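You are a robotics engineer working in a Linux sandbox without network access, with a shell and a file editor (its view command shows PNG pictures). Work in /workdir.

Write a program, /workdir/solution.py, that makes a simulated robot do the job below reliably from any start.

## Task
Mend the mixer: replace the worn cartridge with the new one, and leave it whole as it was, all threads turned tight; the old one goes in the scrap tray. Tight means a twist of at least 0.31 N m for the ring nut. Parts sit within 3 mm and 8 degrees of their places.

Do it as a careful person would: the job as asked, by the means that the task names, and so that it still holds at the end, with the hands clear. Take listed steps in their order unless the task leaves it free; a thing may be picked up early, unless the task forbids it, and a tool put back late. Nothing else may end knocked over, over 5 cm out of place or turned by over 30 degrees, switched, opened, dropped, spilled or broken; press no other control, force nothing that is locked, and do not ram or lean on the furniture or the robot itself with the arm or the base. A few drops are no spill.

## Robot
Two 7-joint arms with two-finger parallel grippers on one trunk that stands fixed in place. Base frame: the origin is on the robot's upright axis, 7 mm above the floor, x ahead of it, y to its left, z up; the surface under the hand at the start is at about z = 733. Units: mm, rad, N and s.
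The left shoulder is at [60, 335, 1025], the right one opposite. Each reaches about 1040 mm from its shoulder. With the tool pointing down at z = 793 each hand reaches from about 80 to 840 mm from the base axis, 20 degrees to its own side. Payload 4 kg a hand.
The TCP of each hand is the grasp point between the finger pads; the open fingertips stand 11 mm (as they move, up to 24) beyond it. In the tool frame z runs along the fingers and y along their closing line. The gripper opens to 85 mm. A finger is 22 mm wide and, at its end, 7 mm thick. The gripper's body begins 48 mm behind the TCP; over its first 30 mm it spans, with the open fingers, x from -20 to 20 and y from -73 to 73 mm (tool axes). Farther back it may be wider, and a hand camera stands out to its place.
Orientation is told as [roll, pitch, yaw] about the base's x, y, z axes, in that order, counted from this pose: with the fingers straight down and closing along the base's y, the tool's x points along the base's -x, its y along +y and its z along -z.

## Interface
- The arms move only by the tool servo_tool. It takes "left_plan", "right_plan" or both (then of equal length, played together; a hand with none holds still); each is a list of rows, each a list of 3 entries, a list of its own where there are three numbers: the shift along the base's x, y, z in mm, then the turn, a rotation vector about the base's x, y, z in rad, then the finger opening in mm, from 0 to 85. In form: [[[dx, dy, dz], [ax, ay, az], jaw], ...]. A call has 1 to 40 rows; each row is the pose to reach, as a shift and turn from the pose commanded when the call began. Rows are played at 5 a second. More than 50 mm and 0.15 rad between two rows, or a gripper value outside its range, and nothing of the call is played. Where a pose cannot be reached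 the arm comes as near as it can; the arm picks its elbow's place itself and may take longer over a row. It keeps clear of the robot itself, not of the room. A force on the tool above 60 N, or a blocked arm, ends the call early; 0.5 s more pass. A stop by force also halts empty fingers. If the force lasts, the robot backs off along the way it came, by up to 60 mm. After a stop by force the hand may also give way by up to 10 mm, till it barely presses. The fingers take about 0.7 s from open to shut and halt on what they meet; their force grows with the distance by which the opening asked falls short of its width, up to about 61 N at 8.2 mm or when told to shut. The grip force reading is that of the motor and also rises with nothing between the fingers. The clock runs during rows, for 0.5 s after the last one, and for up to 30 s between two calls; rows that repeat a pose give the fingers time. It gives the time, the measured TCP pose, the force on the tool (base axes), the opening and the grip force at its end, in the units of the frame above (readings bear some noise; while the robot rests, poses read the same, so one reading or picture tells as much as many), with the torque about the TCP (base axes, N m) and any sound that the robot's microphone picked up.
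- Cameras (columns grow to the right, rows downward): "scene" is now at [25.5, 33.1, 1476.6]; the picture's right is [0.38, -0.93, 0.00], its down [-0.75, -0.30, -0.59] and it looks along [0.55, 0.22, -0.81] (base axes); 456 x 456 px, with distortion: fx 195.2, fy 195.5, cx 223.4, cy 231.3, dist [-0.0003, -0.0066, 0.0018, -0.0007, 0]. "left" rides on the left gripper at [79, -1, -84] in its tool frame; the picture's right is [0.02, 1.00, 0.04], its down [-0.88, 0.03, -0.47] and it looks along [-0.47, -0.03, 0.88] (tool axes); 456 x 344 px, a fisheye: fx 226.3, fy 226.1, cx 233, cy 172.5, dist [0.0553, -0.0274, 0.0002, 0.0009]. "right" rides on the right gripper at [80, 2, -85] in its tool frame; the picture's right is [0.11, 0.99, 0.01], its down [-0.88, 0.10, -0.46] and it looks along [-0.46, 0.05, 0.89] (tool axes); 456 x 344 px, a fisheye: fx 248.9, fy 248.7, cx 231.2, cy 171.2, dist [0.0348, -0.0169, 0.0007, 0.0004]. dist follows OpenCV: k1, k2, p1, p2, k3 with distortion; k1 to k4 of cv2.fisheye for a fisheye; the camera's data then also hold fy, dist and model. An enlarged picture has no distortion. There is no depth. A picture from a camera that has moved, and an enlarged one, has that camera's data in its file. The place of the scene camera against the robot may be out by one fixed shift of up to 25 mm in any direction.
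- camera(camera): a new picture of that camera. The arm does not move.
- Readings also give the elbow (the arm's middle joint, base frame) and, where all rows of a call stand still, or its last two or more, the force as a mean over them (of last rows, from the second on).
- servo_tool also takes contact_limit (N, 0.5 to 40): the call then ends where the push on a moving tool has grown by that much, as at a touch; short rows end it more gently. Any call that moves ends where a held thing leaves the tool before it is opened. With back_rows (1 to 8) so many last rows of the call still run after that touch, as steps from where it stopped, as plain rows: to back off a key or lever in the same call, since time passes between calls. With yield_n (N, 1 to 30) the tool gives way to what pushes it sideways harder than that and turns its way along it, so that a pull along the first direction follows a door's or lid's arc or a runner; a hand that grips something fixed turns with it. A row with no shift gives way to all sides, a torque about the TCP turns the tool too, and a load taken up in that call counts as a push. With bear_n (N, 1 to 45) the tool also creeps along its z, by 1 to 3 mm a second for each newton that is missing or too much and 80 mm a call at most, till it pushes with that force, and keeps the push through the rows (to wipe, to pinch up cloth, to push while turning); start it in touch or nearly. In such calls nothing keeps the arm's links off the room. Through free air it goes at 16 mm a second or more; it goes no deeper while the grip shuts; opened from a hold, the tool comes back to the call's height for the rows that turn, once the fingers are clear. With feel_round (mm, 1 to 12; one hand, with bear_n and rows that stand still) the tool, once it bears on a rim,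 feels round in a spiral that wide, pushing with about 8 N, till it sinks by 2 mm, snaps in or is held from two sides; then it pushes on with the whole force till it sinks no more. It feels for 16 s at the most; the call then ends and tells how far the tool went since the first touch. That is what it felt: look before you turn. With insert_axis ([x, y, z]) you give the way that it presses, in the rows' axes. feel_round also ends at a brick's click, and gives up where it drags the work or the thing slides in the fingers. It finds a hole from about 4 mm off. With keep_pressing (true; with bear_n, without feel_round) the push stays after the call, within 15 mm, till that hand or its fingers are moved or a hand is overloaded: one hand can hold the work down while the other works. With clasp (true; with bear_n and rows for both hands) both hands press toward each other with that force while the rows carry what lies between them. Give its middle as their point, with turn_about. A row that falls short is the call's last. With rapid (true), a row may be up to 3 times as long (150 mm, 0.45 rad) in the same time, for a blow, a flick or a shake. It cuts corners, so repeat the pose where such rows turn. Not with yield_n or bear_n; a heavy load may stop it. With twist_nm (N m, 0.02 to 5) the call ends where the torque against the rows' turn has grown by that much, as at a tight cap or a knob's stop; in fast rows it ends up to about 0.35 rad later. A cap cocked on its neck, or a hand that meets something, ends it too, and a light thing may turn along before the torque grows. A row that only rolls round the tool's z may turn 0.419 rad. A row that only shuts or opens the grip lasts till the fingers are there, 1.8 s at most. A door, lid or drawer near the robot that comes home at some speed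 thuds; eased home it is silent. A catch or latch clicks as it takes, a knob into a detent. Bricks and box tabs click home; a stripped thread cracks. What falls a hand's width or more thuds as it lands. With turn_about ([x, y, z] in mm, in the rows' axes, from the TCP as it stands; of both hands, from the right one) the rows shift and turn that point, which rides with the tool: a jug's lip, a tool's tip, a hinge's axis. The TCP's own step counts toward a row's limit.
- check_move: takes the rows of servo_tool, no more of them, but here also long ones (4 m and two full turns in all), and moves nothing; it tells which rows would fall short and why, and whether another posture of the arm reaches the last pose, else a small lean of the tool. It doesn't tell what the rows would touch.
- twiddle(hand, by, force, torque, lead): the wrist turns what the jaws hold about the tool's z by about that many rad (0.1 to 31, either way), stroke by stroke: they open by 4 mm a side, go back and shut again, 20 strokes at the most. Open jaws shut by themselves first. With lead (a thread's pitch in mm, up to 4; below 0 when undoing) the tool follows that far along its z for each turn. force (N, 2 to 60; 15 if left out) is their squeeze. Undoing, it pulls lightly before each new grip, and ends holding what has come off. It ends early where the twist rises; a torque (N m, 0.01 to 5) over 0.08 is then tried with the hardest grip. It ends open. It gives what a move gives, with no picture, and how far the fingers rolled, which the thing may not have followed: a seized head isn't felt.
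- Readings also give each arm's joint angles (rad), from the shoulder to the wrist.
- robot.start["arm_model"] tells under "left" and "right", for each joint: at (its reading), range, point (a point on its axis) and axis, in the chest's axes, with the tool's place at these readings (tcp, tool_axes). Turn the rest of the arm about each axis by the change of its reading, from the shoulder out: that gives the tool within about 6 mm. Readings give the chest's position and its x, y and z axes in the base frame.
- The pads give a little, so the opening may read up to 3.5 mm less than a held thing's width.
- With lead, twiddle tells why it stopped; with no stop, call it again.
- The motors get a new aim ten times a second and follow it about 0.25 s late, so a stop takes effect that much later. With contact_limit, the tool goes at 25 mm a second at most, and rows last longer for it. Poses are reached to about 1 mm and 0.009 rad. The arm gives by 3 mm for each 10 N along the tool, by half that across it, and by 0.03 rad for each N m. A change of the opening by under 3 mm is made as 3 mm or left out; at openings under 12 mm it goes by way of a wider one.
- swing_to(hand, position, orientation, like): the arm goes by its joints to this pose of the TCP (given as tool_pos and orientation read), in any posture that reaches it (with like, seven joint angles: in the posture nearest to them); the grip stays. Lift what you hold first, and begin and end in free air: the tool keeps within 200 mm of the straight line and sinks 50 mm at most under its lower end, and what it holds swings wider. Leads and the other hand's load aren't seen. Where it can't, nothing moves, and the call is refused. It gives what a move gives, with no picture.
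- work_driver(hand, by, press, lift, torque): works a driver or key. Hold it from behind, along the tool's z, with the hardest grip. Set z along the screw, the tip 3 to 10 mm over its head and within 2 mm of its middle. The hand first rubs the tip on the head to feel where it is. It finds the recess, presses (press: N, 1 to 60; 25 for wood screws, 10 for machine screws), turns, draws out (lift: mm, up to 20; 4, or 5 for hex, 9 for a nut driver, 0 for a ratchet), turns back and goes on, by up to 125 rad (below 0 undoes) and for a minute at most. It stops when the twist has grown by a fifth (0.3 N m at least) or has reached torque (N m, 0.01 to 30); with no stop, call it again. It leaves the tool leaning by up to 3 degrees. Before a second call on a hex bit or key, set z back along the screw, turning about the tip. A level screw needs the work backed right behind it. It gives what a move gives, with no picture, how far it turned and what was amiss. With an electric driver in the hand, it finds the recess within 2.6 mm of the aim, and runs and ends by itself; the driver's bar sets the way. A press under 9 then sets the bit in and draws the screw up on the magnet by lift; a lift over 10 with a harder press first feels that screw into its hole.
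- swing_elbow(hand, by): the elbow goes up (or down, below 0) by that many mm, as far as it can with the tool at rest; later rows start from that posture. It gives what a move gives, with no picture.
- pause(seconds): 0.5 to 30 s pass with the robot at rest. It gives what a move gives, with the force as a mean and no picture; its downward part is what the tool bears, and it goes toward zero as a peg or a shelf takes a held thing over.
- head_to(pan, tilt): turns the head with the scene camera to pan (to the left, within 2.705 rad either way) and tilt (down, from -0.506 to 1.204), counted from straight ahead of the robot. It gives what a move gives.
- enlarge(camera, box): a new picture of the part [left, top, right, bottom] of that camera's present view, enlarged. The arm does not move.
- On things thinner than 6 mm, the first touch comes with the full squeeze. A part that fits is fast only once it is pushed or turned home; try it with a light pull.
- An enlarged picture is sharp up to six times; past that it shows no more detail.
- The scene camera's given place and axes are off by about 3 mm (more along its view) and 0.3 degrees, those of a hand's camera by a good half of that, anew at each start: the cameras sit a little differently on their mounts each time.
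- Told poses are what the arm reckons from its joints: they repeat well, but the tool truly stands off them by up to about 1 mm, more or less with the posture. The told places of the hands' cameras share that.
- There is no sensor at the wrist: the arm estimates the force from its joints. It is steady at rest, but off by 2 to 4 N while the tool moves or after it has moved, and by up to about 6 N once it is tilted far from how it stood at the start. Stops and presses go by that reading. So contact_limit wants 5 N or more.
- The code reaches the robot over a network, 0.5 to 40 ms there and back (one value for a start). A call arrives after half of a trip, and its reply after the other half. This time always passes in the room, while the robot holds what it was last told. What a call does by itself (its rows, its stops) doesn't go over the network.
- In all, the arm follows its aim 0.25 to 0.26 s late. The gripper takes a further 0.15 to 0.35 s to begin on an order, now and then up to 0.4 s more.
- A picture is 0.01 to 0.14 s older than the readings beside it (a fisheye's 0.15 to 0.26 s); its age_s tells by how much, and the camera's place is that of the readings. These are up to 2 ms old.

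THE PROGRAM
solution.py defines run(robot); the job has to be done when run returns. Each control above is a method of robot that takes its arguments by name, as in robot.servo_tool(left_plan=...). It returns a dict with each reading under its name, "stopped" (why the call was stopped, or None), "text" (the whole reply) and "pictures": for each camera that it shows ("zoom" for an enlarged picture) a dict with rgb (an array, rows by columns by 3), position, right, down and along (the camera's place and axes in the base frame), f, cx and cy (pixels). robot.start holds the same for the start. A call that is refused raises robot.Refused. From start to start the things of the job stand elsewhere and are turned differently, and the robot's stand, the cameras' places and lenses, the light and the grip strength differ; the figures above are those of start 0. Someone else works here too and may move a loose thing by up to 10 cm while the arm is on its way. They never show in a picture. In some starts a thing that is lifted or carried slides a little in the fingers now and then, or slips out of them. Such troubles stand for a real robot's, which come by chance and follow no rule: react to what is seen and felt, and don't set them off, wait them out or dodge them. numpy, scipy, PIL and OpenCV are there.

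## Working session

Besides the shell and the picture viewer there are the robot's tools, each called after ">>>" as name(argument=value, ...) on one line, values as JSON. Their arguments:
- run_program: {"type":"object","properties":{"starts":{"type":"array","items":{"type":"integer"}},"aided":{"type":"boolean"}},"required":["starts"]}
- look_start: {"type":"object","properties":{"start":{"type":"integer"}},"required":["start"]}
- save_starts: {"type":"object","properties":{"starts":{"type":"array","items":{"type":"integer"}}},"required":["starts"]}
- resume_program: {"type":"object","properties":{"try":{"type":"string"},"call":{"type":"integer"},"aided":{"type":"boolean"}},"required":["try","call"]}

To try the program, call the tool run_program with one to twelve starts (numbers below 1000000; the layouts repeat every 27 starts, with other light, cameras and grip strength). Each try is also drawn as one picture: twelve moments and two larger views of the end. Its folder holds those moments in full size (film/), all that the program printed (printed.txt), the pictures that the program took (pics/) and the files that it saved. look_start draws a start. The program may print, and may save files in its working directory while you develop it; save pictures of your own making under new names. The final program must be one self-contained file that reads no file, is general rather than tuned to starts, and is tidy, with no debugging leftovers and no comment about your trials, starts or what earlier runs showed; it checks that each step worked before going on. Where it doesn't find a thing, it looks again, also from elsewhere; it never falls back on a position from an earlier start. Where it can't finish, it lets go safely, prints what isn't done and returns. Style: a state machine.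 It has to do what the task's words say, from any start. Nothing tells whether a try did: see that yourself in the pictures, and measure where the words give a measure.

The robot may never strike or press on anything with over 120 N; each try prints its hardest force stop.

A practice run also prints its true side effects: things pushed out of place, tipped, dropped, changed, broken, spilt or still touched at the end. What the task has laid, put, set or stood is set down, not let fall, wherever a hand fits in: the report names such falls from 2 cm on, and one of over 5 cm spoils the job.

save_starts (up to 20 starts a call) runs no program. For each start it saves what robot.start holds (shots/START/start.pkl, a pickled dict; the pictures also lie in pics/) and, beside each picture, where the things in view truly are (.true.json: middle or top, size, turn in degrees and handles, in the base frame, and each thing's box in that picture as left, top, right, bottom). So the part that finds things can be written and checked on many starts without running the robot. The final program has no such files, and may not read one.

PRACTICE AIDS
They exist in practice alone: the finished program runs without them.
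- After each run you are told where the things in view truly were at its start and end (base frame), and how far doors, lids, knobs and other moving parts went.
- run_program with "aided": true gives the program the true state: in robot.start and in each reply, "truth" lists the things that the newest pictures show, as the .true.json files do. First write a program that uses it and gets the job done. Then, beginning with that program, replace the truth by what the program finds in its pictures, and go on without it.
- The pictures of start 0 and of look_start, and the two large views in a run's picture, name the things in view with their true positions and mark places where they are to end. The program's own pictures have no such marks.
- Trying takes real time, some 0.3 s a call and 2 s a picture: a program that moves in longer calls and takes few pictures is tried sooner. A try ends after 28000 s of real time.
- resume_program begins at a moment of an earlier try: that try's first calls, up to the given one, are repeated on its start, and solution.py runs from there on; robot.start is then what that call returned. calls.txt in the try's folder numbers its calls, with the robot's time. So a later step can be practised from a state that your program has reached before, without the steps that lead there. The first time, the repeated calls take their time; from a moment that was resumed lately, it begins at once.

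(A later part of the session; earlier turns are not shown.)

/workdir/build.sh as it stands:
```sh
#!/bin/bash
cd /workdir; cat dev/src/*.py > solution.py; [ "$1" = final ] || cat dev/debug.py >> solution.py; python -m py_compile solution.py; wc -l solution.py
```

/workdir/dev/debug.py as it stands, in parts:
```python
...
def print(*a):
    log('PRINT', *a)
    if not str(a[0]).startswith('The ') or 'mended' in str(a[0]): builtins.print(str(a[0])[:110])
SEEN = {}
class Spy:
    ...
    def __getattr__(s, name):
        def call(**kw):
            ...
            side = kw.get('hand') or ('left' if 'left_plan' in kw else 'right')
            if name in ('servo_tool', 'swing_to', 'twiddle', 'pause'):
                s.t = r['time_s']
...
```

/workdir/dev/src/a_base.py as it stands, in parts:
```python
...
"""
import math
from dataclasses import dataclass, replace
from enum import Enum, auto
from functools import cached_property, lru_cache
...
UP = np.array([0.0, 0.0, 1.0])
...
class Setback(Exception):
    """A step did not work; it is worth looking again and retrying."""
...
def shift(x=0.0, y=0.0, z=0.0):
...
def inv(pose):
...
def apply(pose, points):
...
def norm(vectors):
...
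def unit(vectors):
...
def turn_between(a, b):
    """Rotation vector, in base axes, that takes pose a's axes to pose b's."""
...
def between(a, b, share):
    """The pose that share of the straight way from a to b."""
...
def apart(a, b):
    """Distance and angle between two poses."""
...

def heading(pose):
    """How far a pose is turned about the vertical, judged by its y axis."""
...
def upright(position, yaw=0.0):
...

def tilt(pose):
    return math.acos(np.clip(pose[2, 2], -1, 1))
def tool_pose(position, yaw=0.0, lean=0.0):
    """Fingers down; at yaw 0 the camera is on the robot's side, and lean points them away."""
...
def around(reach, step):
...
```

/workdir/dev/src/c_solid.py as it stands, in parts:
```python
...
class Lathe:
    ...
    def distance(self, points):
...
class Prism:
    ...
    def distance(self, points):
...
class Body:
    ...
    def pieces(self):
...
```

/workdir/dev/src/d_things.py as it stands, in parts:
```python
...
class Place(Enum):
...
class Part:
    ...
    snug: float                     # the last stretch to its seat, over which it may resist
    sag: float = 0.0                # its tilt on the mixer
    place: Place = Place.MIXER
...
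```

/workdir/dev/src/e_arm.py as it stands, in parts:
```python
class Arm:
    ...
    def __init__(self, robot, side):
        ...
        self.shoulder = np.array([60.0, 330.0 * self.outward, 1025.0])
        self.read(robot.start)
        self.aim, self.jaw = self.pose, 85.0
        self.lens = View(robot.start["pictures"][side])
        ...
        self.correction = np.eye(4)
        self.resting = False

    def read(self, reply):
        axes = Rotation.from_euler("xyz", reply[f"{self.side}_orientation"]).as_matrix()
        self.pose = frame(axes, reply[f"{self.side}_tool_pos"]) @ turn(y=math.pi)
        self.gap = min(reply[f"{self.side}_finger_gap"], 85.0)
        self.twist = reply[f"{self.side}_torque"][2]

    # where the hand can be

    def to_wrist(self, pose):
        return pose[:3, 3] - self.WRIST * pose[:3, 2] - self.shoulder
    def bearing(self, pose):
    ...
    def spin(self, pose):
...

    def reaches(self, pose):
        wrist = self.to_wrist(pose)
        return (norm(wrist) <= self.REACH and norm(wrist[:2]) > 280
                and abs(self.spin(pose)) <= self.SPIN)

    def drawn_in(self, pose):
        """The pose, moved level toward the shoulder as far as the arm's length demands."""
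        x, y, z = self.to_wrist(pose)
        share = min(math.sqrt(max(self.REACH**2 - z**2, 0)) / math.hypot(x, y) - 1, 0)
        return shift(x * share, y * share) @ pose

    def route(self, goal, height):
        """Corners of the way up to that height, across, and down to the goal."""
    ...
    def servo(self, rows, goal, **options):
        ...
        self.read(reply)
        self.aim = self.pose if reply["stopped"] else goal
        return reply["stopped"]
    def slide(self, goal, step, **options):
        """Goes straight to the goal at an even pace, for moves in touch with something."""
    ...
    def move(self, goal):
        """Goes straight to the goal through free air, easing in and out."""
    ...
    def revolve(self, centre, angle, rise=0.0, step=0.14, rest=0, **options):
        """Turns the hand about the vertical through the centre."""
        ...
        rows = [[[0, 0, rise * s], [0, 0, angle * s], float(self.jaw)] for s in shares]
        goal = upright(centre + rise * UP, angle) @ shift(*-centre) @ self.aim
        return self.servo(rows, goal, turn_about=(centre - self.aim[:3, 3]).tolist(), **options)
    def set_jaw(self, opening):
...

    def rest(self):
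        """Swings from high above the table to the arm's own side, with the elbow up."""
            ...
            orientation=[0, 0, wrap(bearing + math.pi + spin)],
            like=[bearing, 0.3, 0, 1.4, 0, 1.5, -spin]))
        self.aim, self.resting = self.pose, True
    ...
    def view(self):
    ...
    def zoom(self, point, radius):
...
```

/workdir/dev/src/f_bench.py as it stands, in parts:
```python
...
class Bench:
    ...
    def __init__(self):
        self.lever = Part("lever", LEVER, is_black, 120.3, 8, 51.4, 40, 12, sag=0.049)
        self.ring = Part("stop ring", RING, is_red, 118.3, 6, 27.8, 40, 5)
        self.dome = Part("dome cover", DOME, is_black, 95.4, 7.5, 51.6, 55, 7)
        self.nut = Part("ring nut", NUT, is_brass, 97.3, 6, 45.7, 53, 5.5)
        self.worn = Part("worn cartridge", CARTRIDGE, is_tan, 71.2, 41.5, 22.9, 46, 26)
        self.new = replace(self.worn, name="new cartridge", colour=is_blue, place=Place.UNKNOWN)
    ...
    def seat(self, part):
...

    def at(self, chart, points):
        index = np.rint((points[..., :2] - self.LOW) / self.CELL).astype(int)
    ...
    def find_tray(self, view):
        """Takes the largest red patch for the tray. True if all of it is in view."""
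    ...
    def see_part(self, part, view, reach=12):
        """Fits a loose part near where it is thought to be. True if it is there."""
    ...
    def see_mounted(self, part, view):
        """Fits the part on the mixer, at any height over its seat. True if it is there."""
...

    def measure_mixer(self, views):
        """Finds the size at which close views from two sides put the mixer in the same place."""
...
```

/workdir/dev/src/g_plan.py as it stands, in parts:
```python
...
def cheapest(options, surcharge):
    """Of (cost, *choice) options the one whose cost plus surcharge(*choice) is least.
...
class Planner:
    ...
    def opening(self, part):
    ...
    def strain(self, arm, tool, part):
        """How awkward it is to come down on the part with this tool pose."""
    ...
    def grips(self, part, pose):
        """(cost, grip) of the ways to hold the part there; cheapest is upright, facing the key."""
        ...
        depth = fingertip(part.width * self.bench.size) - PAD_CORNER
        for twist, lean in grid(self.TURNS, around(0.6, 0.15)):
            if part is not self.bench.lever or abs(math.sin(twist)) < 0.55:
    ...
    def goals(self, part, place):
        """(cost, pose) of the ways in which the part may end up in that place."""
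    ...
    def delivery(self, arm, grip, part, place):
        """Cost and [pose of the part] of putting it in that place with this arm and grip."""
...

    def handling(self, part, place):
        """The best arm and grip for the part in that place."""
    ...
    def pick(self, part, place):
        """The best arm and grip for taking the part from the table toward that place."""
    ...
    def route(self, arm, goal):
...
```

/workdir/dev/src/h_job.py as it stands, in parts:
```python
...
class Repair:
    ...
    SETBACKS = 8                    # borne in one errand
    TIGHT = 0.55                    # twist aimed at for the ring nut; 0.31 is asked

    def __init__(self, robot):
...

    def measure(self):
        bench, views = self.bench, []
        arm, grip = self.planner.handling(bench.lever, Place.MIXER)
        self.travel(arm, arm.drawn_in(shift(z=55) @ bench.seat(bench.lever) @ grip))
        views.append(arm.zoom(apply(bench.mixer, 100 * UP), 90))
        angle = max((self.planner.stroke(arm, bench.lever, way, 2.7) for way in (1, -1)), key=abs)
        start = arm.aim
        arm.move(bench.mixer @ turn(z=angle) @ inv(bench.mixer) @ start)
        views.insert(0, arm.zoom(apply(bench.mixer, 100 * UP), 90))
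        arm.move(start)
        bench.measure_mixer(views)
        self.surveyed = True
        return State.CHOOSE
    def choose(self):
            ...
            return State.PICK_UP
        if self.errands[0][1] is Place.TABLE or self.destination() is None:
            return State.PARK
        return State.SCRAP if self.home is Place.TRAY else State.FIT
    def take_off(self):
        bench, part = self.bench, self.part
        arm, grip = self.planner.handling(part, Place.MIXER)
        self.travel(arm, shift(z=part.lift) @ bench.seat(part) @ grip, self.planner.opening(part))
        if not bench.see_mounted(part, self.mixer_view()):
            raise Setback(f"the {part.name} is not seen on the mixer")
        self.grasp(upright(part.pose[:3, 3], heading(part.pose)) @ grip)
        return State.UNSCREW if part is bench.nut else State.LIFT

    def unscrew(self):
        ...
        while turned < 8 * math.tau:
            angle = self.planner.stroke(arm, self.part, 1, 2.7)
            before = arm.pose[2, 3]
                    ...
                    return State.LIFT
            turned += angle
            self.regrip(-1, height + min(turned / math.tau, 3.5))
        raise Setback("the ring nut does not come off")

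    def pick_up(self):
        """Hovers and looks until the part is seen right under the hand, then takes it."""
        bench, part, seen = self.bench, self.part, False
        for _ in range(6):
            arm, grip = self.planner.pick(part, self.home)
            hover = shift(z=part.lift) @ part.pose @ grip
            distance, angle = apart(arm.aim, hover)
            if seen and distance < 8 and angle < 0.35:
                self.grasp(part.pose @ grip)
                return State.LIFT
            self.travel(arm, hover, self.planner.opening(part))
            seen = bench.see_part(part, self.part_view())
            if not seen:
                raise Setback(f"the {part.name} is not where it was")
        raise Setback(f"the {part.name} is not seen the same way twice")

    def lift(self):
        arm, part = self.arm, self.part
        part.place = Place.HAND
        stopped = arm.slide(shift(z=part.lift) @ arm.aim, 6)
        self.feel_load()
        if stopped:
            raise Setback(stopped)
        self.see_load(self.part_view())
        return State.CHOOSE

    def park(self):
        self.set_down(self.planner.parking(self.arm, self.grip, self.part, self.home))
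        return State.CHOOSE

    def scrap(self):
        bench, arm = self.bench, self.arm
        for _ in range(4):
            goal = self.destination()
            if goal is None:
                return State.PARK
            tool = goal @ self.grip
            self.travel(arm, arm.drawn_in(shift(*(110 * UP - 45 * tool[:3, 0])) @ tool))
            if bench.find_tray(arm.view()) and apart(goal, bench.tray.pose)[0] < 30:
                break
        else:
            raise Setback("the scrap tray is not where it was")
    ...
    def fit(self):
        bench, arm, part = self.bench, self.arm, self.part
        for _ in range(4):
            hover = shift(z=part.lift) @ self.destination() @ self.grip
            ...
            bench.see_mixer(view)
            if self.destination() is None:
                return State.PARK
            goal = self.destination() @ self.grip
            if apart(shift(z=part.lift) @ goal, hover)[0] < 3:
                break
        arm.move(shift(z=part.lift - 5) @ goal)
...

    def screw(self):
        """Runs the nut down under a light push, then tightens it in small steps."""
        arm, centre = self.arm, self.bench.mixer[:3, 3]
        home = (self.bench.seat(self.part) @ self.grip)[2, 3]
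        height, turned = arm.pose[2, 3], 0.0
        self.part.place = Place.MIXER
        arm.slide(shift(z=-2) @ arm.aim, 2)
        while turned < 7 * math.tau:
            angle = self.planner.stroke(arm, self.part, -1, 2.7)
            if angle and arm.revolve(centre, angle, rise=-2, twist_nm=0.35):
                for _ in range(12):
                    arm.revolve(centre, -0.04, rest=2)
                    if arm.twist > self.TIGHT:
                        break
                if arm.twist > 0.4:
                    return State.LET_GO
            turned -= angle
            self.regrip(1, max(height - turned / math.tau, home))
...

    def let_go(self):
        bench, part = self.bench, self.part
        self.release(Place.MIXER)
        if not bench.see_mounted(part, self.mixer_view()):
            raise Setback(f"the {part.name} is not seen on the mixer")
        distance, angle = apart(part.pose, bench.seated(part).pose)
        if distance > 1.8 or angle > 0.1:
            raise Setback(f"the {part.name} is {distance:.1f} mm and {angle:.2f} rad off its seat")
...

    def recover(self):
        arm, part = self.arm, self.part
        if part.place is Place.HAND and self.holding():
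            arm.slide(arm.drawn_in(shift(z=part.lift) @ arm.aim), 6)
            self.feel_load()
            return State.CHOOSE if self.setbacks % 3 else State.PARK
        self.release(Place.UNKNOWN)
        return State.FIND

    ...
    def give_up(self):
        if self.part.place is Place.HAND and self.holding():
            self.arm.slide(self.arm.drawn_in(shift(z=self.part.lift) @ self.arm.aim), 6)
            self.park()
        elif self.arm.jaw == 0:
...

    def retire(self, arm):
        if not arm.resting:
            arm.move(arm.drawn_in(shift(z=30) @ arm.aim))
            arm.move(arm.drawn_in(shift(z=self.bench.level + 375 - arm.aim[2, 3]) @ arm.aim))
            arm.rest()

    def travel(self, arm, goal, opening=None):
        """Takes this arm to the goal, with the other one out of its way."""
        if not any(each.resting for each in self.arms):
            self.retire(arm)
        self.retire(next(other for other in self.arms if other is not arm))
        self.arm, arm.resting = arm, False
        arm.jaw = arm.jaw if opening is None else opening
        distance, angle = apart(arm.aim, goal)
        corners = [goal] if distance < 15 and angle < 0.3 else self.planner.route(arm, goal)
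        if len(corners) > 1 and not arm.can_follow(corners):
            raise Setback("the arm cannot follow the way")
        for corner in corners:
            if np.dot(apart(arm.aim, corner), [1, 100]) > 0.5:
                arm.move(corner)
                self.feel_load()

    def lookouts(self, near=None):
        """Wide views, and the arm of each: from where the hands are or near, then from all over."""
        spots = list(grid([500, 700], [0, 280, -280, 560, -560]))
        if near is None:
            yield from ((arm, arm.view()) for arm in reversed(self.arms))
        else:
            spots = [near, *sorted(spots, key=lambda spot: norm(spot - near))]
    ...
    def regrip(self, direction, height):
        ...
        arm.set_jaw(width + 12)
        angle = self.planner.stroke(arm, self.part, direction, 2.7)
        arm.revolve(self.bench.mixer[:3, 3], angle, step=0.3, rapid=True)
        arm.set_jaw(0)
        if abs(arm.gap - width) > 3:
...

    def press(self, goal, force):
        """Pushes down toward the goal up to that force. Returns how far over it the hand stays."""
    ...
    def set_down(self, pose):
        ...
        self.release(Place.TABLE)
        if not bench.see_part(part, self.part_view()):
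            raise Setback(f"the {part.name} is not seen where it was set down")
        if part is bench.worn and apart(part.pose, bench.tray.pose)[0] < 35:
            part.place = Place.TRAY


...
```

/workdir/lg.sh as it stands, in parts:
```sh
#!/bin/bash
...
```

```bash
cd /workdir && ./lg.sh 016 T | grep -A14 "#226" | cut -c1-170; ./lg.sh 016 T | grep "T ring nut" | head -3; for s in 1 2 4 5 7 8 11 12; do echo -n "$s: "; ./lg.sh 017_start$s | awk '/== take_off ring nut/,/== lift ring/' | grep -o "Tz [-0-9.]*" | cut -c4- | head -48 | tr '\n' ' '; echo; done; grep -o "q [-0-9. ]*" $(find runs/017_start7 -name log.txt) | sed -n '10,200p' | awk 'NR%12==0'
```

```text
 #226 l t395.2 20x[0.0 0.0 -2.0|0.00 0.00 -2.80|0] {'twist_nm': 0.35} -> 626.5 111.0 862.8 | 0.000 0.007 2.482 F 1.8 0.1 0.7 Tz -0.24 gap 45.2 STOP stopped in row 11 (lef
      T ring nut [626.0, 112.0, 844.0] 163.0 0 [838.0, 851.0]
 #227 l t396.3 3x[0.0 0.0 0.0|0.00 0.00 -0.04|0]  -> 626.6 110.9 862.8 | 0.000 0.007 2.463 F 0.8 1.4 0.1 Tz 0.39 gap 45.2
      T ring nut [626.0, 112.0, 844.0] 162.0 0 [838.0, 851.0]
 #228 l t397.4 3x[0.0 0.0 0.0|0.00 0.00 -0.04|0]  -> 626.6 110.9 862.8 | 0.000 0.012 2.424 F 2.6 -0.1 0.0 Tz 0.34 gap 45.2
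      T ring nut [626.0, 112.0, 844.0] 160.0 0 [838.0, 851.0]
 #229 l t398.6 3x[0.0 0.0 0.0|0.00 0.00 -0.04|0]  -> 626.5 110.9 862.8 | 0.000 0.014 2.386 F 1.8 -0.5 0.1 Tz 0.41 gap 45.2
      T ring nut [626.0, 112.0, 844.0] 159.0 0 [838.0, 851.0]
 #230 l t399.7 3x[0.0 0.0 0.0|0.00 0.00 -0.04|0]  -> 626.4 111.0 862.8 | 0.000 0.012 2.342 F 1.9 0.2 0.1 Tz 0.37 gap 45.2
      T ring nut [626.0, 112.0, 844.0] 157.0 0 [838.0, 851.0]
 #231 l t400.9 3x[0.0 0.0 0.0|0.00 0.00 -0.04|0]  -> 626.3 111.1 862.7 | 0.000 0.012 2.306 F 1.0 -0.6 -0.4 Tz 0.62 gap 45.2
      T ring nut [626.0, 112.0, 844.0] 155.0 0 [838.0, 851.0]
== let_go ring nut call 231 t 400.9 cpu 26 size 0.9987 level 740.5
 #232 l t402.2 2x[0.0 0.0 0.0|0.00 0.00 0.00|62]  -> 626.3 111.1 862.8 | 0.000 0.012 2.288 F 1.8 -0.1 -0.2 Tz -0.03 gap 62.4
 #233 l t403.7 5x[0.0 0.0 53.0|0.00 0.00 0.00|62]  -> 626.9 111.5 916.0 | 0.000 0.012 2.288 F 1.7 -0.5 -1.3 Tz 0.02 gap 62.4
      T ring nut [626.0, 112.0, 844.0] -92.0 0 [838.0, 851.0]
      T ring nut [626.0, 112.0, 845.0] 68.0 0 [838.0, 851.0]
      T ring nut [626.0, 112.0, 845.0] -132.0 0 [839.0, 852.0]
1: -0.07 0.16 0.23 0.19 0.16 0.15 0.14 0.13 0.08 -0.05 -0.02 -0.04 -0.06 -0.07 0.06 0.03 -0.01 0.01 -0.04 0.05 0.09 0.03 0.01 0.04 0.04 -0.01 -0.07 -0.06 -0.07 -0.04 0.03 0.04 0.02 0.07 0.02 0.02 -0.07 -0.07 -0.04 0.15 0.07 -0.05 -0.02 
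2: 0.29 0.32 0.41 0.38 0.44 0.53 0.27 0.25 0.26 0.21 0.19 0.3 0.33 0.26 0.28 0.29 0.34 0.35 0.28 0.35 0.25 0.29 0.26 0.36 0.22 0.25 0.15 0.16 0.2 0.15 0.15 0.22 0.26 0.24 0.36 0.39 0.09 0.14 0.2 0.31 0.36 0.26 0.24 0.24 0.21 0.29 0.05 0.08 
4: 0.03 -0.04 -0.01 0.03 0.1 0.03 0.24 0.12 0.13 0.07 0.06 -0.12 -0.1 0.09 0.0 0.14 0.02 0.11 0.11 0.13 0.15 0.06 0.04 0.12 0.13 0.07 0.09 0.08 -0.01 0.04 0.11 0.09 0.09 0.1 0.03 0.09 -0.04 -0.03 0.06 0.05 -0.04 -0.02 0.0 
5: -0.03 0.07 0.0 0.02 0.09 0.06 0.0 0.03 0.07 0.0 0.1 -0.01 -0.01 0.11 -0.05 0.03 -0.05 -0.01 0.05 0.13 -0.06 0.0 0.03 -0.11 0.02 0.1 -0.15 -0.15 -0.18 0.14 0.23 -0.1 -0.1 -0.04 0.01 -0.01 -0.04 -0.07 
7: -0.05 -0.05 0.11 0.15 0.2 0.15 0.1 0.04 0.0 0.07 0.09 0.04 0.05 0.2 0.16 0.1 0.17 0.15 -0.01 0.05 0.11 0.05 0.05 0.08 0.01 0.04 0.05 0.04 0.05 0.02 0.02 0.14 0.2 0.11 0.12 0.11 -0.04 -0.07 -0.13 0.01 0.0 0.06 0.06 0.01 0.03 0.08 -0.06 -0.08 
8: -0.12 0.0 0.07 -0.04 0.13 0.06 -0.1 -0.05 -0.04 -0.05 0.07 -0.11 -0.12 0.02 0.02 0.01 -0.12 -0.17 0.05 0.01 -0.06 0.0 0.01 0.04 -0.12 -0.04 0.02 0.04 -0.09 0.05 0.04 -0.01 -0.02 0.04 0.12 0.01 -0.09 -0.07 -0.04 -0.04 -0.06 0.02 -0.12 
11: -0.06 0.07 0.01 0.05 0.06 0.04 -0.13 -0.13 -0.09 -0.07 0.02 0.02 0.01 0.0 0.04 -0.06 -0.06 -0.08 0.12 0.08 0.05 0.02 0.01 0.0 0.01 0.07 -0.1 -0.11 0.03 0.02 -0.04 -0.07 -0.07 0.09 0.02 -0.01 0.05 0.05 
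12: 0.18 0.07 0.18 0.19 0.31 0.24 0.27 0.2 0.15 0.25 0.17 0.18 0.21 0.16 0.12 0.08 0.07 0.01 0.06 0.15 0.25 0.35 0.26 0.12 0.19 0.15 0.2 0.27 0.28 0.21 0.16 0.13 0.25 0.17 0.27 0.23 0.18 0.21 0.21 0.08 0.04 0.14 0.15 0.13 0.14 0.1 0.12 0.09 
q 0.2 0.8 0.6 1.8 -0.7 0.8 -0.6  
q 0.8 0.7 0.7 1.9 -0.6 0.8 -1.2  
q 0.3 0.9 0.7 1.0 -0.6 1.4 -1.2  
q 0.3 0.9 0.7 1.1 -0.6 1.3 -1.1  
q 0.4 1.0 0.9 1.1 -0.7 1.3 1.0  
q 0.5 1.1 1.3 1.1 -1.1 1.6 -1.3  
q 0.4 1.0 1.1 1.1 -0.9 1.4 1.0  
q 0.4 1.0 1.2 1.0 -0.9 1.6 1.0  
q 0.5 1.2 1.5 1.1 -1.2 1.7 -0.9  
q 0.9 1.1 1.5 1.7 -1.1 1.5 -0.3  
q 0.5 1.2 1.5 1.1 -1.2 1.7 -0.9 
q 0.4 0.5 1.4 1.4 -0.5 1.6 1.4  
q 0.5 1.1 1.2 1.1 -1.0 1.5 -0.9 
q 1.0 1.1 1.1 1.3 -1.0 1.3 -1.4  
q 0.4 1.0 1.1 1.0 -0.8 1.5 -1.0  
```

```bash
cd /workdir && for s in 0 1 2 3 4 5 6 7 8 10 11 12; do echo "-- $s"; ./lg.sh 017_start$s | grep "fit calibrate" | cut -c1-90; done; ./lg.sh 017_start2 T | awk '/== measure/,/== take_off stop/' | grep -v enlarge | cut -c1-170; d=$(dirname $(find runs/017_start2 -name log.txt)); python mont.py tmp/m.png 4 0.8 $d/fit_002.jpg $d/fit_004.jpg $d/fit_020.jpg $d/fit_052.jpg
```

```text
-- 0
    fit calibrate sup 0.79 d [-1.61 -0.39  3.12] deg [ 0.1   0.03 -0.1 ] at [ 437.06  451.
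    fit calibrate sup 0.90 d [-0.12  0.78 -1.62] deg [ 0.12  0.07 -0.07] at [ 375.03   33.
-- 1
    fit calibrate sup 0.88 d [ 1.43 -1.32 -2.9 ] deg [ 0.08  0.02 -0.08] at [ 419.95  183.
    fit calibrate sup 0.86 d [0.16 2.89 0.46] deg [ 0.03 -0.01 -0.06] at [ 425.76 -171.18 
-- 2
    fit calibrate sup 0.88 d [-0.78  1.26  0.02] deg [0.05 0.01 0.02] at [ 375.77  268.36 
    fit calibrate sup 0.84 d [ 0.99 -1.87  0.43] deg [-0.02  0.03 -0.01] at [ 451.87  -80.
-- 3
    fit calibrate sup 0.79 d [-1.91  1.21 -0.48] deg [-0.11 -0.01 -0.  ] at [ 354.82  131.
    fit calibrate sup 0.89 d [-0.75  0.64  1.03] deg [ 0.03  0.05 -0.06] at [ 416.18 -196.
-- 4
    fit calibrate sup 0.83 d [-0.39 -0.33 -0.62] deg [ 0.06 -0.02 -0.01] at [ 442.51  315.
    fit calibrate sup 0.82 d [-0.72 -0.9   1.3 ] deg [ 0.02 -0.03  0.06] at [ 376.97  -17.
-- 5
    fit calibrate sup 0.83 d [-1.15  1.02  2.48] deg [-0.03 -0.04  0.1 ] at [ 429.51  168.
    fit calibrate sup 0.83 d [0.44 0.16 1.45] deg [ 0.01 -0.01 -0.04] at [ 434.98 -148.5  
-- 6
    fit calibrate sup 0.84 d [ 0.02 -1.68  0.59] deg [0.02 0.02 0.05] at [ 445.75  113.22 
    fit calibrate sup 0.82 d [-0.36  1.15  0.52] deg [ 0.05  0.01 -0.07] at [ 434.95 -324.
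-- 7
    fit calibrate sup 0.87 d [ 0.38 -1.13  2.26] deg [-0.08 -0.    0.11] at [ 459.52   -2.
    fit calibrate sup 0.86 d [1.19 0.47 1.98] deg [-0.02  0.01 -0.01] at [ 407.6  -433.39 
-- 8
    fit calibrate sup 0.88 d [ 0.01 -2.01 -1.15] deg [-0.   -0.01 -0.03] at [ 445.59  309.
    fit calibrate sup 0.76 d [1.19 0.01 1.33] deg [ 0.06  0.02 -0.01] at [ 445.88 -108.24 
-- 10
    fit calibrate sup 0.77 d [-1.02 -0.28 -2.59] deg [ 0.14 -0.01 -0.15] at [ 437.13  450.
    fit calibrate sup 0.84 d [-0.05  0.54  1.21] deg [ 0.11 -0.01 -0.05] at [ 376.06    6.
-- 11
    fit calibrate sup 0.89 d [-0.89  0.02  1.26] deg [ 0.02  0.04 -0.05] at [ 421.74  185.
    fit calibrate sup 0.81 d [ 0.43 -1.28  1.05] deg [0.02 0.04 0.01] at [ 430.52 -162.53 
-- 12
    fit calibrate sup 0.83 d [-0.76  0.94  2.83] deg [ 0.01 -0.03  0.05] at [ 452.3   302.
    fit calibrate sup 0.84 d [ 0.31 -0.16 -1.52] deg [0.09 0.06 0.02] at [ 441.6  -128.12 
== measure lever call 10 t 4.3 cpu 6 size 1.0000 level 751.8
 #11 l t10.8 4x[0.0 0.0 30.0|0.00 0.00 0.00|85]  -> 470.0 267.5 1130.3 | 0.002 -0.401 -0.002 F 0.8 0.9 -0.6 Tz 0.22 gap 85.3
 #12 l t11.7 2x[0.0 0.0 -3.4|0.00 0.00 0.00|85]  -> 470.2 267.3 1126.9 | 0.000 -0.401 -0.002 F 0.8 0.9 -1.0 Tz 0.28 gap 85.3
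 #13 swing l t18.4   -> 437.6 536.1 1100.2 | 0.000 0.000 1.941 F -1.5 0.8 0.0 Tz 0.23 gap 85.3
 #14 r t19.7 4x[0.0 0.0 30.0|0.00 0.00 0.00|85]  -> 470.5 -78.7 1129.5 | 0.000 -0.402 -0.002 F -0.9 -1.2 0.1 Tz -0.01 gap 85.3
 #15 r t20.6 2x[0.0 0.0 -3.0|0.00 0.00 0.00|85]  -> 470.3 -78.7 1126.8 | 0.000 -0.402 -0.002 F -0.6 -0.8 0.9 Tz 0.03 gap 85.3
 #16 swing r t25.9   -> 437.3 -536.3 1099.8 | 0.004 0.001 -1.940 F 0.5 -1.1 4.6 Tz -0.03 gap 85.3
 #18 l t29.7 16x[236.3 -277.6 0.0|0.00 0.00 -0.40|85]  -> 673.5 258.2 1099.5 | -0.003 -0.004 1.539 F -1.0 1.1 -0.6 Tz 0.29 gap 85.3
      T tap leaflet [957.0, 250.0, 880.0] -92.0 0 [747.0, 1012.0]
 #19 l t31.8 8x[15.0 -1.6 -148.3|-0.00 0.00 0.00|85]  -> 688.7 256.8 951.4 | 0.000 0.005 1.539 F -1.0 0.7 -0.4 Tz 0.28 gap 85.3
 #21 l t38.6 31x[-0.0 -0.0 0.0|-0.00 -0.00 2.80|85]  -> 688.7 257.2 951.6 | 0.002 0.005 -1.941 F -0.8 0.6 -0.3 Tz 0.17 gap 85.3
 #23 l t45.3 31x[0.0 -0.2 -0.1|0.00 0.00 -2.80|85]  -> 688.7 256.8 951.6 | -0.002 0.003 1.543 F -0.3 0.6 -0.3 Tz 0.38 gap 85.3
    fit see_mixer sup 0.69 d [-3.66  4.17 -1.75] deg [-0.24 -0.03  0.31] at [692.49 260.25 750.07] yaw -91.5 cpu 0.5
    fit see_mixer sup 0.69 d [-0.02  0.01  0.06] deg [-0.25 -0.04  0.  ] at [692.49 260.27 750.13] yaw -91.5 cpu 0.3
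    fit see_mixer sup 0.74 d [3.21 0.32 0.42] deg [-0.17  0.13 -0.11] at [692.88 257.36 750.55] yaw -91.6 cpu 0.6
    fit see_mixer sup 0.74 d [-0. -0.  0.] deg [-0.17  0.13 -0.  ] at [692.88 257.37 750.55] yaw -91.6 cpu 0.3
== choose lever call 23 t 45.3 cpu 11 size 1.0204 level 744.4
== take_off lever call 23 t 45.3 cpu 11 size 1.0204 level 744.4
 #25 l t51.2 3x[4.2 2.0 0.0|0.00 0.00 0.00|68]  -> 692.7 258.9 951.6 | 0.000 -0.006 1.543 F -0.7 1.7 -1.2 Tz 0.38 gap 68.4
 #26 l t52.6 4x[0.1 -0.1 -20.0|-0.00 0.00 0.00|68]  -> 692.7 258.9 931.3 | 0.000 -0.005 1.541 F 0.6 0.7 -0.2 Tz 0.34 gap 68.4
    fit see_mixer sup 0.69 d [0.16 0.02 0.86] deg [-0.15  0.07  0.  ] at [692.64 258.78 745.31] yaw -91.6 cpu 0.3
    fit see_mounted sup 0.78 d [-0.12  0.08 -0.74] deg [-0.29 -0.08  0.  ] at [692.94 257.95 867.35] yaw -91.6 cpu 0.2
 #28 l t54.4 3x[0.1 -0.9 -7.7|-0.00 0.00 0.00|68]  -> 693.5 257.2 923.9 | -0.002 0.004 1.543 F 0.2 1.2 -0.1 Tz 0.25 gap 68.4
 #29 l t56.3 7x[-0.3 0.4 -32.1|0.00 0.00 -0.00|68] {'contact_limit': 10} -> 692.5 258.6 891.3 | -0.002 0.003 1.541 F -0.2 0.7 0.0 Tz 0.28 gap 68.4
 #30 l t58.4 2x[0.0 0.0 0.0|0.00 0.00 0.00|0]  -> 692.7 258.7 891.7 | -0.002 0.005 1.543 F 0.1 0.8 0.0 Tz 0.29 gap 51.9
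      T mixer lever [694.0, 291.0, 884.0] -91.0 3 [866.0, 903.0]
== lift lever call 30 t 58.4 cpu 12 size 1.0204 level 744.4
 #31 l t60.3 7x[0.0 0.0 40.0|0.00 0.00 0.00|0]  -> 692.8 258.4 931.5 | 0.002 0.005 1.541 F 0.4 0.4 -2.4 Tz 0.2 gap 51.9
      T mixer lever [694.0, 291.0, 924.0] -91.0 3 [905.0, 943.0]
      T stop ring [694.0, 260.0, 872.0] -91.0 0 [868.0, 877.0]
      T ring nut [694.0, 260.0, 853.0] -91.0 0 [847.0, 860.0]
      T worn cartridge [694.0, 258.0, 857.0] -91.0 0 [820.0, 893.0]
    fit see_held sup 0.71 d [-0.55 -0.02 -0.17] deg [ 0.04 -0.25  0.02] at [692.75 257.76 907.02] yaw -91.7 cpu 0.1
== choose lever call 32 t 60.3 cpu 12 size 1.0204 level 744.4
== park lever call 32 t 60.3 cpu 12 size 1.0204 level 744.4
      T mixer lever [694.0, 291.0, 924.0] -91.0 3 [906.0, 943.0]
 #34 l t61.7 3x[0.0 0.0 12.0|0.00 0.00 0.00|0]  -> 692.7 257.8 943.9 | 0.002 0.005 1.543 F -0.4 0.8 -2.2 Tz 0.16 gap 51.9
      T mixer lever [694.0, 290.0, 936.0] -91.0 3 [918.0, 955.0]
 #35 l t63.8 8x[-133.0 61.5 -0.1|0.05 -0.01 -0.00|0]  -> 559.7 319.6 943.4 | -0.003 -0.049 1.539 F 0.9 1.1 -1.9 Tz 0.32 gap 51.9
      T mixer lever [561.0, 353.0, 937.0] -91.0 0 [921.0, 953.0]
 #36 l t65.9 8x[0.1 -0.1 -149.6|-0.00 -0.00 0.00|0]  -> 560.1 319.6 793.3 | -0.003 -0.049 1.541 F 0.3 0.1 -1.2 Tz 0.43 gap 51.9
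      T mixer lever [562.0, 353.0, 787.0] -91.0 0 [771.0, 803.0]
    fit see_held sup 0.71 d [0.17 0.13 0.11] deg [ 0.02  0.03 -0.08] at [560.08 320.45 768.93] yaw -91.8 cpu 0.1
 #38 l t67.2 3x[-0.0 -0.3 -14.8|-0.00 -0.00 0.00|0]  -> 559.8 319.5 778.6 | -0.003 -0.049 1.541 F -1.4 1.0 -1.0 Tz 0.21 gap 51.9
      T mixer lever [562.0, 352.0, 772.0] -91.0 0 [756.0, 788.0]
 #39 l t68.9 5x[0.1 -0.1 -16.1|-0.00 -0.00 0.00|0] {'contact_limit': 6.0} -> 559.8 319.3 769.5 | -0.005 -0.049 1.541 F -1.2 1.1 -0.3 Tz 0.29 gap 51.9 STOP stopped in row 
      T mixer lever [562.0, 352.0, 763.0] -91.0 0 [747.0, 779.0]
 #40 l t70.2 2x[0.0 0.0 0.0|0.00 0.00 0.00|68]  -> 559.8 319.3 769.5 | -0.005 -0.047 1.539 F -0.6 1.0 -0.3 Tz 0.3 gap 68.4
      T mixer lever [562.0, 352.0, 763.0] -92.0 0 [747.0, 779.0]
 #41 l t71.8 5x[0.0 0.0 40.0|0.00 0.00 0.00|68]  -> 559.8 319.3 810.1 | -0.005 -0.049 1.541 F 0.0 1.6 -0.2 Tz 0.31 gap 68.4
    fit see_part sup 0.73 d [ 0.35 -0.09  0.17] deg [0. 0. 0.] at [560.18 320.06 745.3 ] yaw -91.8 cpu 0.2
    fit see_part sup 0.79 d [-0.01  0.03 -0.06] deg [0.   0.   0.05] at [560.17 320.08 745.25] yaw -91.7 cpu 0.1
== choose lever call 42 t 71.8 cpu 13 size 1.0204 level 744.4
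PRINT The lever is on the table.
== choose stop ring call 42 t 71.8 cpu 13 size 1.0204 level 744.4
== take_off stop ring call 42 t 71.8 cpu 13 size 1.0204 level 744.4
```

View /workdir/tmp/m.png

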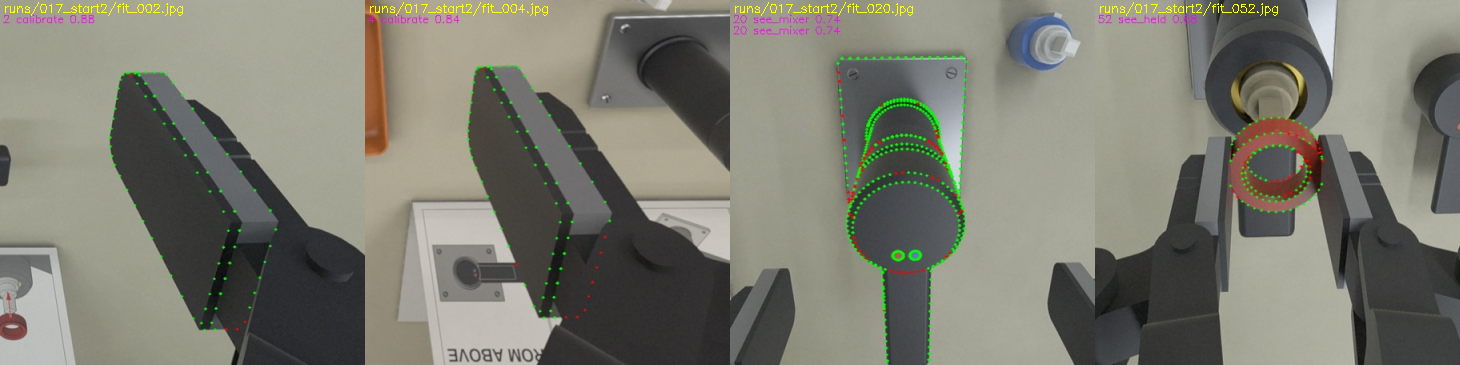

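```bash
cd /workdir && cat > ed.py <<'E'
import glob
def sub(letter, old, new, count=1):
    f=glob.glob(f'/workdir/dev/src/{letter}_*.py')[0]; s=open(f).read()
    assert s.count(old)>=1 and (count==0 or s.count(old)==count), (letter, s.count(old), old[:60])
    open(f,'w').write(s.replace(old,new))
def method(letter, name, new):
    """Replace a whole method (4-space indent) by new text."""
    import re
    f=glob.glob(f'/workdir/dev/src/{letter}_*.py')[0]; s=open(f).read()
    m=re.search(r'^    def '+name+r'\(.*?\n(?=\n+(?:    (?:def|@|#)|\S|\Z))', s, re.S|re.M)
    assert m, name
    open(f,'w').write(s[:m.start()]+new.lstrip('\n')+s[m.end():] if new else s[:m.start()]+s[m.end()+1:])
E
python - <<'E'
from ed import *
# ---- things
sub('d','''    sag: float = 0.0 ''','''    tug: float                      # the pull that may be needed to get it off
    sag: float = 0.0 ''')
sub('f','40, 12, sag=0.049)','40, 12, 3, sag=0.049)')
sub('f','27.8, 40, 5)','27.8, 40, 5, 3)')
sub('f','51.6, 55, 7)','51.6, 55, 7, 13)')
sub('f','45.7, 53, 5.5)','45.7, 53, 7, 8)')
sub('f','22.9, 46, 26)','22.9, 46, 26, 25)')
# ---- arm
sub('e','''        self.read(robot.start)
''','''        self.jaw = 85.0
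        self.idle_twists = deque(maxlen=12)
        self.read(robot.start)
''')
sub('e','self.aim, self.jaw = self.pose, 85.0','self.aim = self.pose')
sub('e','''        self.resting = False

''','''        self.resting = False
        self.refused = []           # goals that the arm turned out not to reach

''')
sub('e','''        self.twist = reply[f"{self.side}_torque"][2]
''','''        twist = reply[f"{self.side}_torque"][2]
        if self.jaw > 0:
            self.idle_twists.append(twist)
        self.twist = twist - np.mean(self.idle_twists)
''')
sub('a','import math\n','import math\nfrom collections import deque\n')
method('e','reaches','''
    def reaches(self, pose):
        wrist = self.to_wrist(pose)
        return (norm(wrist) <= self.REACH and norm(wrist[:2]) > 280
                and abs(self.spin(pose)) <= self.SPIN
                and not any(close(pose, goal, 30, 0.2) for goal in self.refused))

    def strength(self, pose):
        """The upward pull that the shoulder's motor has left over from the arm's own weight."""
        out = norm(pose[:2, 3] - self.shoulder[:2])
        return (37500 - 28 * norm(self.to_wrist(pose)[:2])) / out - 13.5
''')
method('e','can_follow','''
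    def can_follow(self, corners):
        rows = [self.row(between(a, b, share)) for a, b in zip([self.aim, *corners], corners)
                for share in np.linspace(0.2, 1, 5)]
        for before, row in zip(rows, rows[1:]):
            if norm(np.subtract(row[1], before[1])) > math.pi:      # past half a turn
                row[1] = (row[1] - math.tau * unit(np.array(row[1]))).tolist()
        return "fall short" not in self.robot.check_move(**{f"{self.side}_plan": rows})["text"]
''')
sub('e','goal = upright(centre + rise * UP, angle) @ shift(*-centre) @ self.aim','goal = shift(z=rise) @ turn_about(centre, angle) @ self.aim')
sub('e','like=[bearing, 0.3, 0, 1.4, 0, 1.5, -spin]))','like=[-0.5, 0.3, 0, 1.4, 0, 1.5, -spin * self.outward]))')
sub('e','''    def rest(self):''','''    def lower_elbow(self):
        """With the elbow out to the side, less of a pull falls on the shoulder's motor."""
        self.read(self.robot.swing_elbow(hand=self.side, by=-70))

    def rest(self):''')
sub('a','''def heading(pose):''','''def close(a, b, distance, angle):
    return norm(a[:3, 3] - b[:3, 3]) < distance and norm(turn_between(a, b)) < angle


def heading(pose):''')
sub('a','''def tilt(pose):''','''def turn_about(centre, angle):
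    """The motion that turns things about the vertical through the centre."""
    return upright(centre, angle) @ shift(*-centre)


def tilt(pose):''')
# ---- planner
sub('g','around(0.6, 0.15)','around(0.9, 0.15)')
method('g','handling','''
    def handling(self, part, place, tug=0):
        """The best arm and grip for the part in that place, and for pulling on it that hard."""
        def surcharge(arm, grip):
            weakness = max(tug - arm.strength(pose @ grip), 0)
            return self.strain(arm, pose @ grip, part) + weakness

        pose = min(self.goals(part, place), key=first)[1]
        options = [(cost + (arm is not self.worker), arm, grip) for cost, grip
                   in self.grips(part, pose) for arm in self.arms
                   if arm is self.worker or place is not Place.MIXER]
        _, choice = cheapest(options, surcharge)
        if choice is None:
            raise Setback(f"no hand reaches the place of the {part.name} {place.value}")
        return choice
''')
method('g','stroke','''
    def stroke(self, arm, direction):
        """How far the hand at the nut can turn that way."""
        angle = 0.0
        while abs(angle) < 2.7:
            tool = turn_about(self.bench.mixer[:3, 3], angle + 0.2 * direction) @ arm.aim
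            if self.strain(arm, tool, self.bench.nut) > 1.5 or arm.spin(tool) * direction > 1.9:
                break
            angle += 0.2 * direction
        return angle
''')
# ---- job
method('h','measure','''
    def measure(self):
        bench, arm, views = self.bench, self.planner.worker, []
        above = apply(bench.mixer, 200 * UP)
        for side in (-1, 1):
            yaw = arm.bearing(tool_pose(above)) + side * 1.7
            self.travel(arm, arm.drawn_in(tool_pose(above, yaw)))
            views.append(arm.zoom(apply(bench.mixer, 100 * UP), 90))
        bench.measure_mixer(views)
        self.surveyed = True
        return State.CHOOSE
''')
sub('h','''        arm, grip = self.planner.handling(part, Place.MIXER)
        self.travel(arm, shift(z=part.lift) @ bench.seat(part) @ grip, self''','''        arm, grip = self.planner.handling(part, Place.MIXER, part.tug + 3 * self.setbacks)
        self.travel(arm, shift(z=part.lift) @ bench.seat(part) @ grip, self''')
sub('h','self.planner.stroke(arm, self.part, 1, 2.7)','self.planner.stroke(arm, 1)')
sub('h','self.planner.stroke(arm, self.part, direction, 2.7)','self.planner.stroke(arm, direction)')
sub('h','height + min(turned / math.tau, 3.5))','height + min(self.PITCH * turned / math.tau, 5))')
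sub('h','''    TIGHT = 0.55                    # twist aimed at for the ring nut; 0.31 is asked
''','''    PITCH = 1.5
    TIGHT, AMPLE = 0.31, 0.55       # twist asked for the ring nut, and twist aimed at
''')
method('h','pick_up','''
    def pick_up(self):
        """Hovers and looks until the part is seen right under the hand, then takes it."""
        part = self.part
        for looks in range(6):
            arm, grip = self.planner.pick(part, self.home)
            hover = shift(z=part.lift) @ part.pose @ grip
            if looks and close(arm.aim, hover, 8, 0.35):
                break
            self.travel(arm, hover, self.planner.opening(part))
            self.see_loose(12)
        else:
            raise Setback(f"the {part.name} is not seen the same way twice")
        tool = part.pose @ grip
        for height in (0.6 * part.lift, 0):
            self.descend(shift(z=height) @ tool)
            self.see_loose(2)
        self.grasp(tool)
        return State.LIFT
''')
method('h','lift','''
    def lift(self):
        arm, part = self.arm, self.part
        goal = shift(z=part.lift) @ arm.aim
        for _ in range(3):
            if not arm.slide(goal, 6) or not self.holding():
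                break
            arm.lower_elbow()
        else:
            raise Setback(f"the {part.name} does not come up")
        part.place = Place.HAND
        self.feel_load()
        self.see_load(self.part_view())
        return State.CHOOSE
''')
method('h','scrap','''
    def scrap(self):
        bench, part = self.bench, self.part
        self.see_tray(self.destination() @ self.grip)
        self.set_down(self.destination())
        self.see_tray(part.pose @ self.grip)
        if not bench.in_tray(part):
            raise Setback(f"the {part.name} is not seen in the scrap tray")
        part.place = Place.TRAY
        return self.errand_done()
''')
sub('h','''        if self.errands[0][1] is Place.TABLE or self.destination() is None:
''','''        if self.errands[0][1] is Place.TABLE or not self.deliverable():
''')
sub('h','''            if self.destination() is None:
                return State.PARK
            goal = self.destination() @ self.grip
            if apart(shift(z=part.lift) @ goal, hover)[0] < 3:
''','''            goal = self.destination() @ self.grip
            if close(shift(z=part.lift) @ goal, hover, 3, 0.1):
''')
method('h','destination','''
    def deliverable(self):
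        return self.planner.delivery(self.arm, self.grip, self.part, self.home)[0] < math.inf

    def destination(self):
        """The pose in which the held part can be brought home as it is gripped."""
        _, choice = self.planner.delivery(self.arm, self.grip, self.part, self.home)
        if choice is None:
            raise Setback(f"the {self.part.name} cannot be put {self.home.value} as it is held")
        return choice[0]
''')
method('h','screw','''
    def screw(self):
        """Runs the nut down under a light push, stroke by stroke, until it is tight."""
        arm, centre = self.arm, self.bench.mixer[:3, 3]
        home = (self.bench.seat(self.part) @ self.grip)[2, 3]
        height, turned = arm.pose[2, 3], 0.0
        self.part.place = Place.MIXER
        arm.slide(shift(z=-2) @ arm.aim, 2)
        while turned < 6 * math.tau:
            angle = self.planner.stroke(arm, -1)
            stopped = angle and arm.revolve(centre, angle, rise=-2, twist_nm=0.35)
            if (stopped or arm.twist > self.TIGHT) and self.tighten():
                return State.LET_GO
            turned += max(-angle, 0.5)
            self.regrip(1, max(height - self.PITCH * turned / math.tau, home))
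        raise Setback("the ring nut does not come tight")
''')
sub('h','''            turned += angle
''','''            turned += max(angle, 0.5)
''')
method('h','let_go','''
    def let_go(self):
        self.release(Place.MIXER)
        if not self.bench.see_seated(self.part, self.mixer_view()):
            raise Setback(f"the {self.part.name} is not seen in its seat")
        return self.errand_done()
''')
sub('f','''    def measure_mixer(self, views):''','''    def see_seated(self, part, view):
        """True if the part is home, judged more strictly across the line of sight than along."""
        if not self.see_mounted(part, view):
            return False
        seated = self.seated(part).pose
        aside = np.cross(part.pose[:3, 3] - seated[:3, 3], unit(seated[:3, 3] - view.eye))
        return norm(aside) < 1.6 and close(part.pose, seated, 3.5, 0.12)

    def measure_mixer(self, views):''')
sub('f','''    def at(self, chart, points):''','''    def in_tray(self, part):
        floor = self.tray.pieces()[0]
        return floor.distance(np.append(self.centre(part)[:2], self.tray.pose[2, 3] + 2)) < -1

    def at(self, chart, points):''')
method('h','recover','''
    def recover(self):
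        if self.part.place is Place.HAND and self.holding():
            self.rise()
            return State.CHOOSE if self.setbacks % 3 else State.PARK
        self.release(Place.UNKNOWN)
        return State.FIND
''')
sub('h','''            self.arm.slide(self.arm.drawn_in(shift(z=self.part.lift) @ self.arm.aim), 6)
            self.park()''','''            self.rise()
            self.park()''')
method('h','retire','''
    def retire(self, arm):
        if not arm.resting:
            lack = self.bench.level + 375 - arm.aim[2, 3]
            if lack > 40:
                arm.move(arm.drawn_in(shift(z=lack) @ arm.aim))
            arm.rest()
''')
method('h','travel','''
    def travel(self, arm, goal, opening=None):
        """Takes this arm to the goal, with the other one out of its way."""
        if not any(each.resting for each in self.arms):
            self.retire(arm)
        self.retire(next(other for other in self.arms if other is not arm))
        self.arm = arm
        arm.jaw = arm.jaw if opening is None else opening
        corners = [goal] if close(arm.aim, goal, 15, 0.3) else self.planner.route(arm, goal)
        if len(corners) > 1 and not arm.can_follow(corners):
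            self.retire(arm)
            self.feel_load()
            corners = self.planner.route(arm, goal)
            if not arm.can_follow(corners):
                arm.refused.append(goal)
                raise Setback("the arm cannot follow the way")
        arm.resting = False
        for corner in corners:
            if not close(arm.aim, corner, 0.5, 0.005):
                arm.move(corner)
                self.feel_load()
''')
method('h','grasp','''
    def see_loose(self, reach):
        if not self.bench.see_part(self.part, self.part_view(), reach):
            raise Setback(f"the {self.part.name} is not seen where it should be")

    def see_tray(self, tool):
        """Looks at the tray from over this tool pose in it."""
        self.travel(self.arm, self.arm.drawn_in(shift(*(110 * UP - 45 * tool[:3, 0])) @ tool))
        if not self.bench.find_tray(self.arm.view()):
            raise Setback("the scrap tray is not seen where it was")

    def descend(self, tool):
        arm = self.arm
        arm.move(shift(z=arm.aim[2, 3] - tool[2, 3] - 5) @ tool)
        if arm.slide(tool, 5, contact_limit=10) and not close(arm.pose, tool, 3, 0.1):
            raise Setback(f"the fingers meet something over the {self.part.name}")

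    def grasp(self, tool):
        arm, part = self.arm, self.part
        arm.set_jaw(0)
        if abs(arm.gap + 0.5 - part.width * self.bench.size) > 2.5:
            raise Setback(f"the fingers miss the {part.name}")
        self.grip = inv(part.pose) @ tool
''')
sub('h','''        self.grasp(upright(part.pose[:3, 3], heading(part.pose)) @ grip)
''','''        tool = upright(part.pose[:3, 3], heading(part.pose)) @ grip
        self.descend(tool)
        self.grasp(tool)
''')
sub('h','''        arm.revolve(self.bench.mixer[:3, 3], angle, step=0.3, rapid=True)
''','''        if angle:
            arm.revolve(self.bench.mixer[:3, 3], angle, step=0.3, rapid=True)
''')
sub('h','''    def press(self, goal, force):''','''    def tighten(self):
        """Turns the nut on in small steps, reading the twist at rest. True if it is tight."""
        twists = deque(maxlen=3)
        for _ in range(18):
            self.arm.revolve(self.bench.mixer[:3, 3], -0.035, rest=2)
            twists.append(self.arm.twist)
            if len(twists) == 3 and not 0.15 < np.mean(twists) < self.AMPLE:
                break
        return np.mean(twists) > self.TIGHT

    def press(self, goal, force):''')
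method('h','release','''
    def rise(self):
        """Lifts the hand clear of where it worked."""
        arm = self.arm
        if arm.aim[2, 3] < self.bench.level + 220:
            arm.slide(arm.drawn_in(shift(z=self.part.lift) @ arm.aim), 10)
            self.feel_load()

    def release(self, place):
        self.arm.set_jaw(max(self.planner.opening(self.part), self.arm.gap + 8 * self.holding()))
        self.part.place = place
        self.rise()
''')
sub('h','''        if not bench.see_part(part, self.part_view()):
            raise Setback(f"the {part.name} is not seen where it was set down")
        if part is bench.worn and apart(part.pose, bench.tray.pose)[0] < 35:
            part.place = Place.TRAY
''','''        self.see_loose(12)
''')
sub('h','''        bench, arm, part = self.bench, self.arm, self.part
        self.travel(arm, shift(z=25)''','''        arm, part = self.arm, self.part
        self.travel(arm, shift(z=25)''')
E
sed -i "s/if name in ('servo_tool', 'swing_to', 'twiddle', 'pause')/if name in ('servo_tool', 'swing_to', 'swing_elbow', 'pause')/" dev/debug.py
python - <<'E'
s=open('/workdir/dev/debug.py').read()
s=s.replace("""    if not str(a[0]).startswith('The ') or 'mended' in str(a[0]): builtins.print(str(a[0])[:110])""","""    m = str(a[0])[:90]
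    if m.startswith('Not done'):
        if 'nd' in SEEN: return
        SEEN['nd'] = 1
    if (not m.startswith('The ') or 'mended' in m) and m not in SEEN: builtins.print('mended' if 'mended' in m else m)
    SEEN[m] = 1""")
open('/workdir/dev/debug.py','w').write(s)
E
./build.sh
```

```text
1697 solution.py
```

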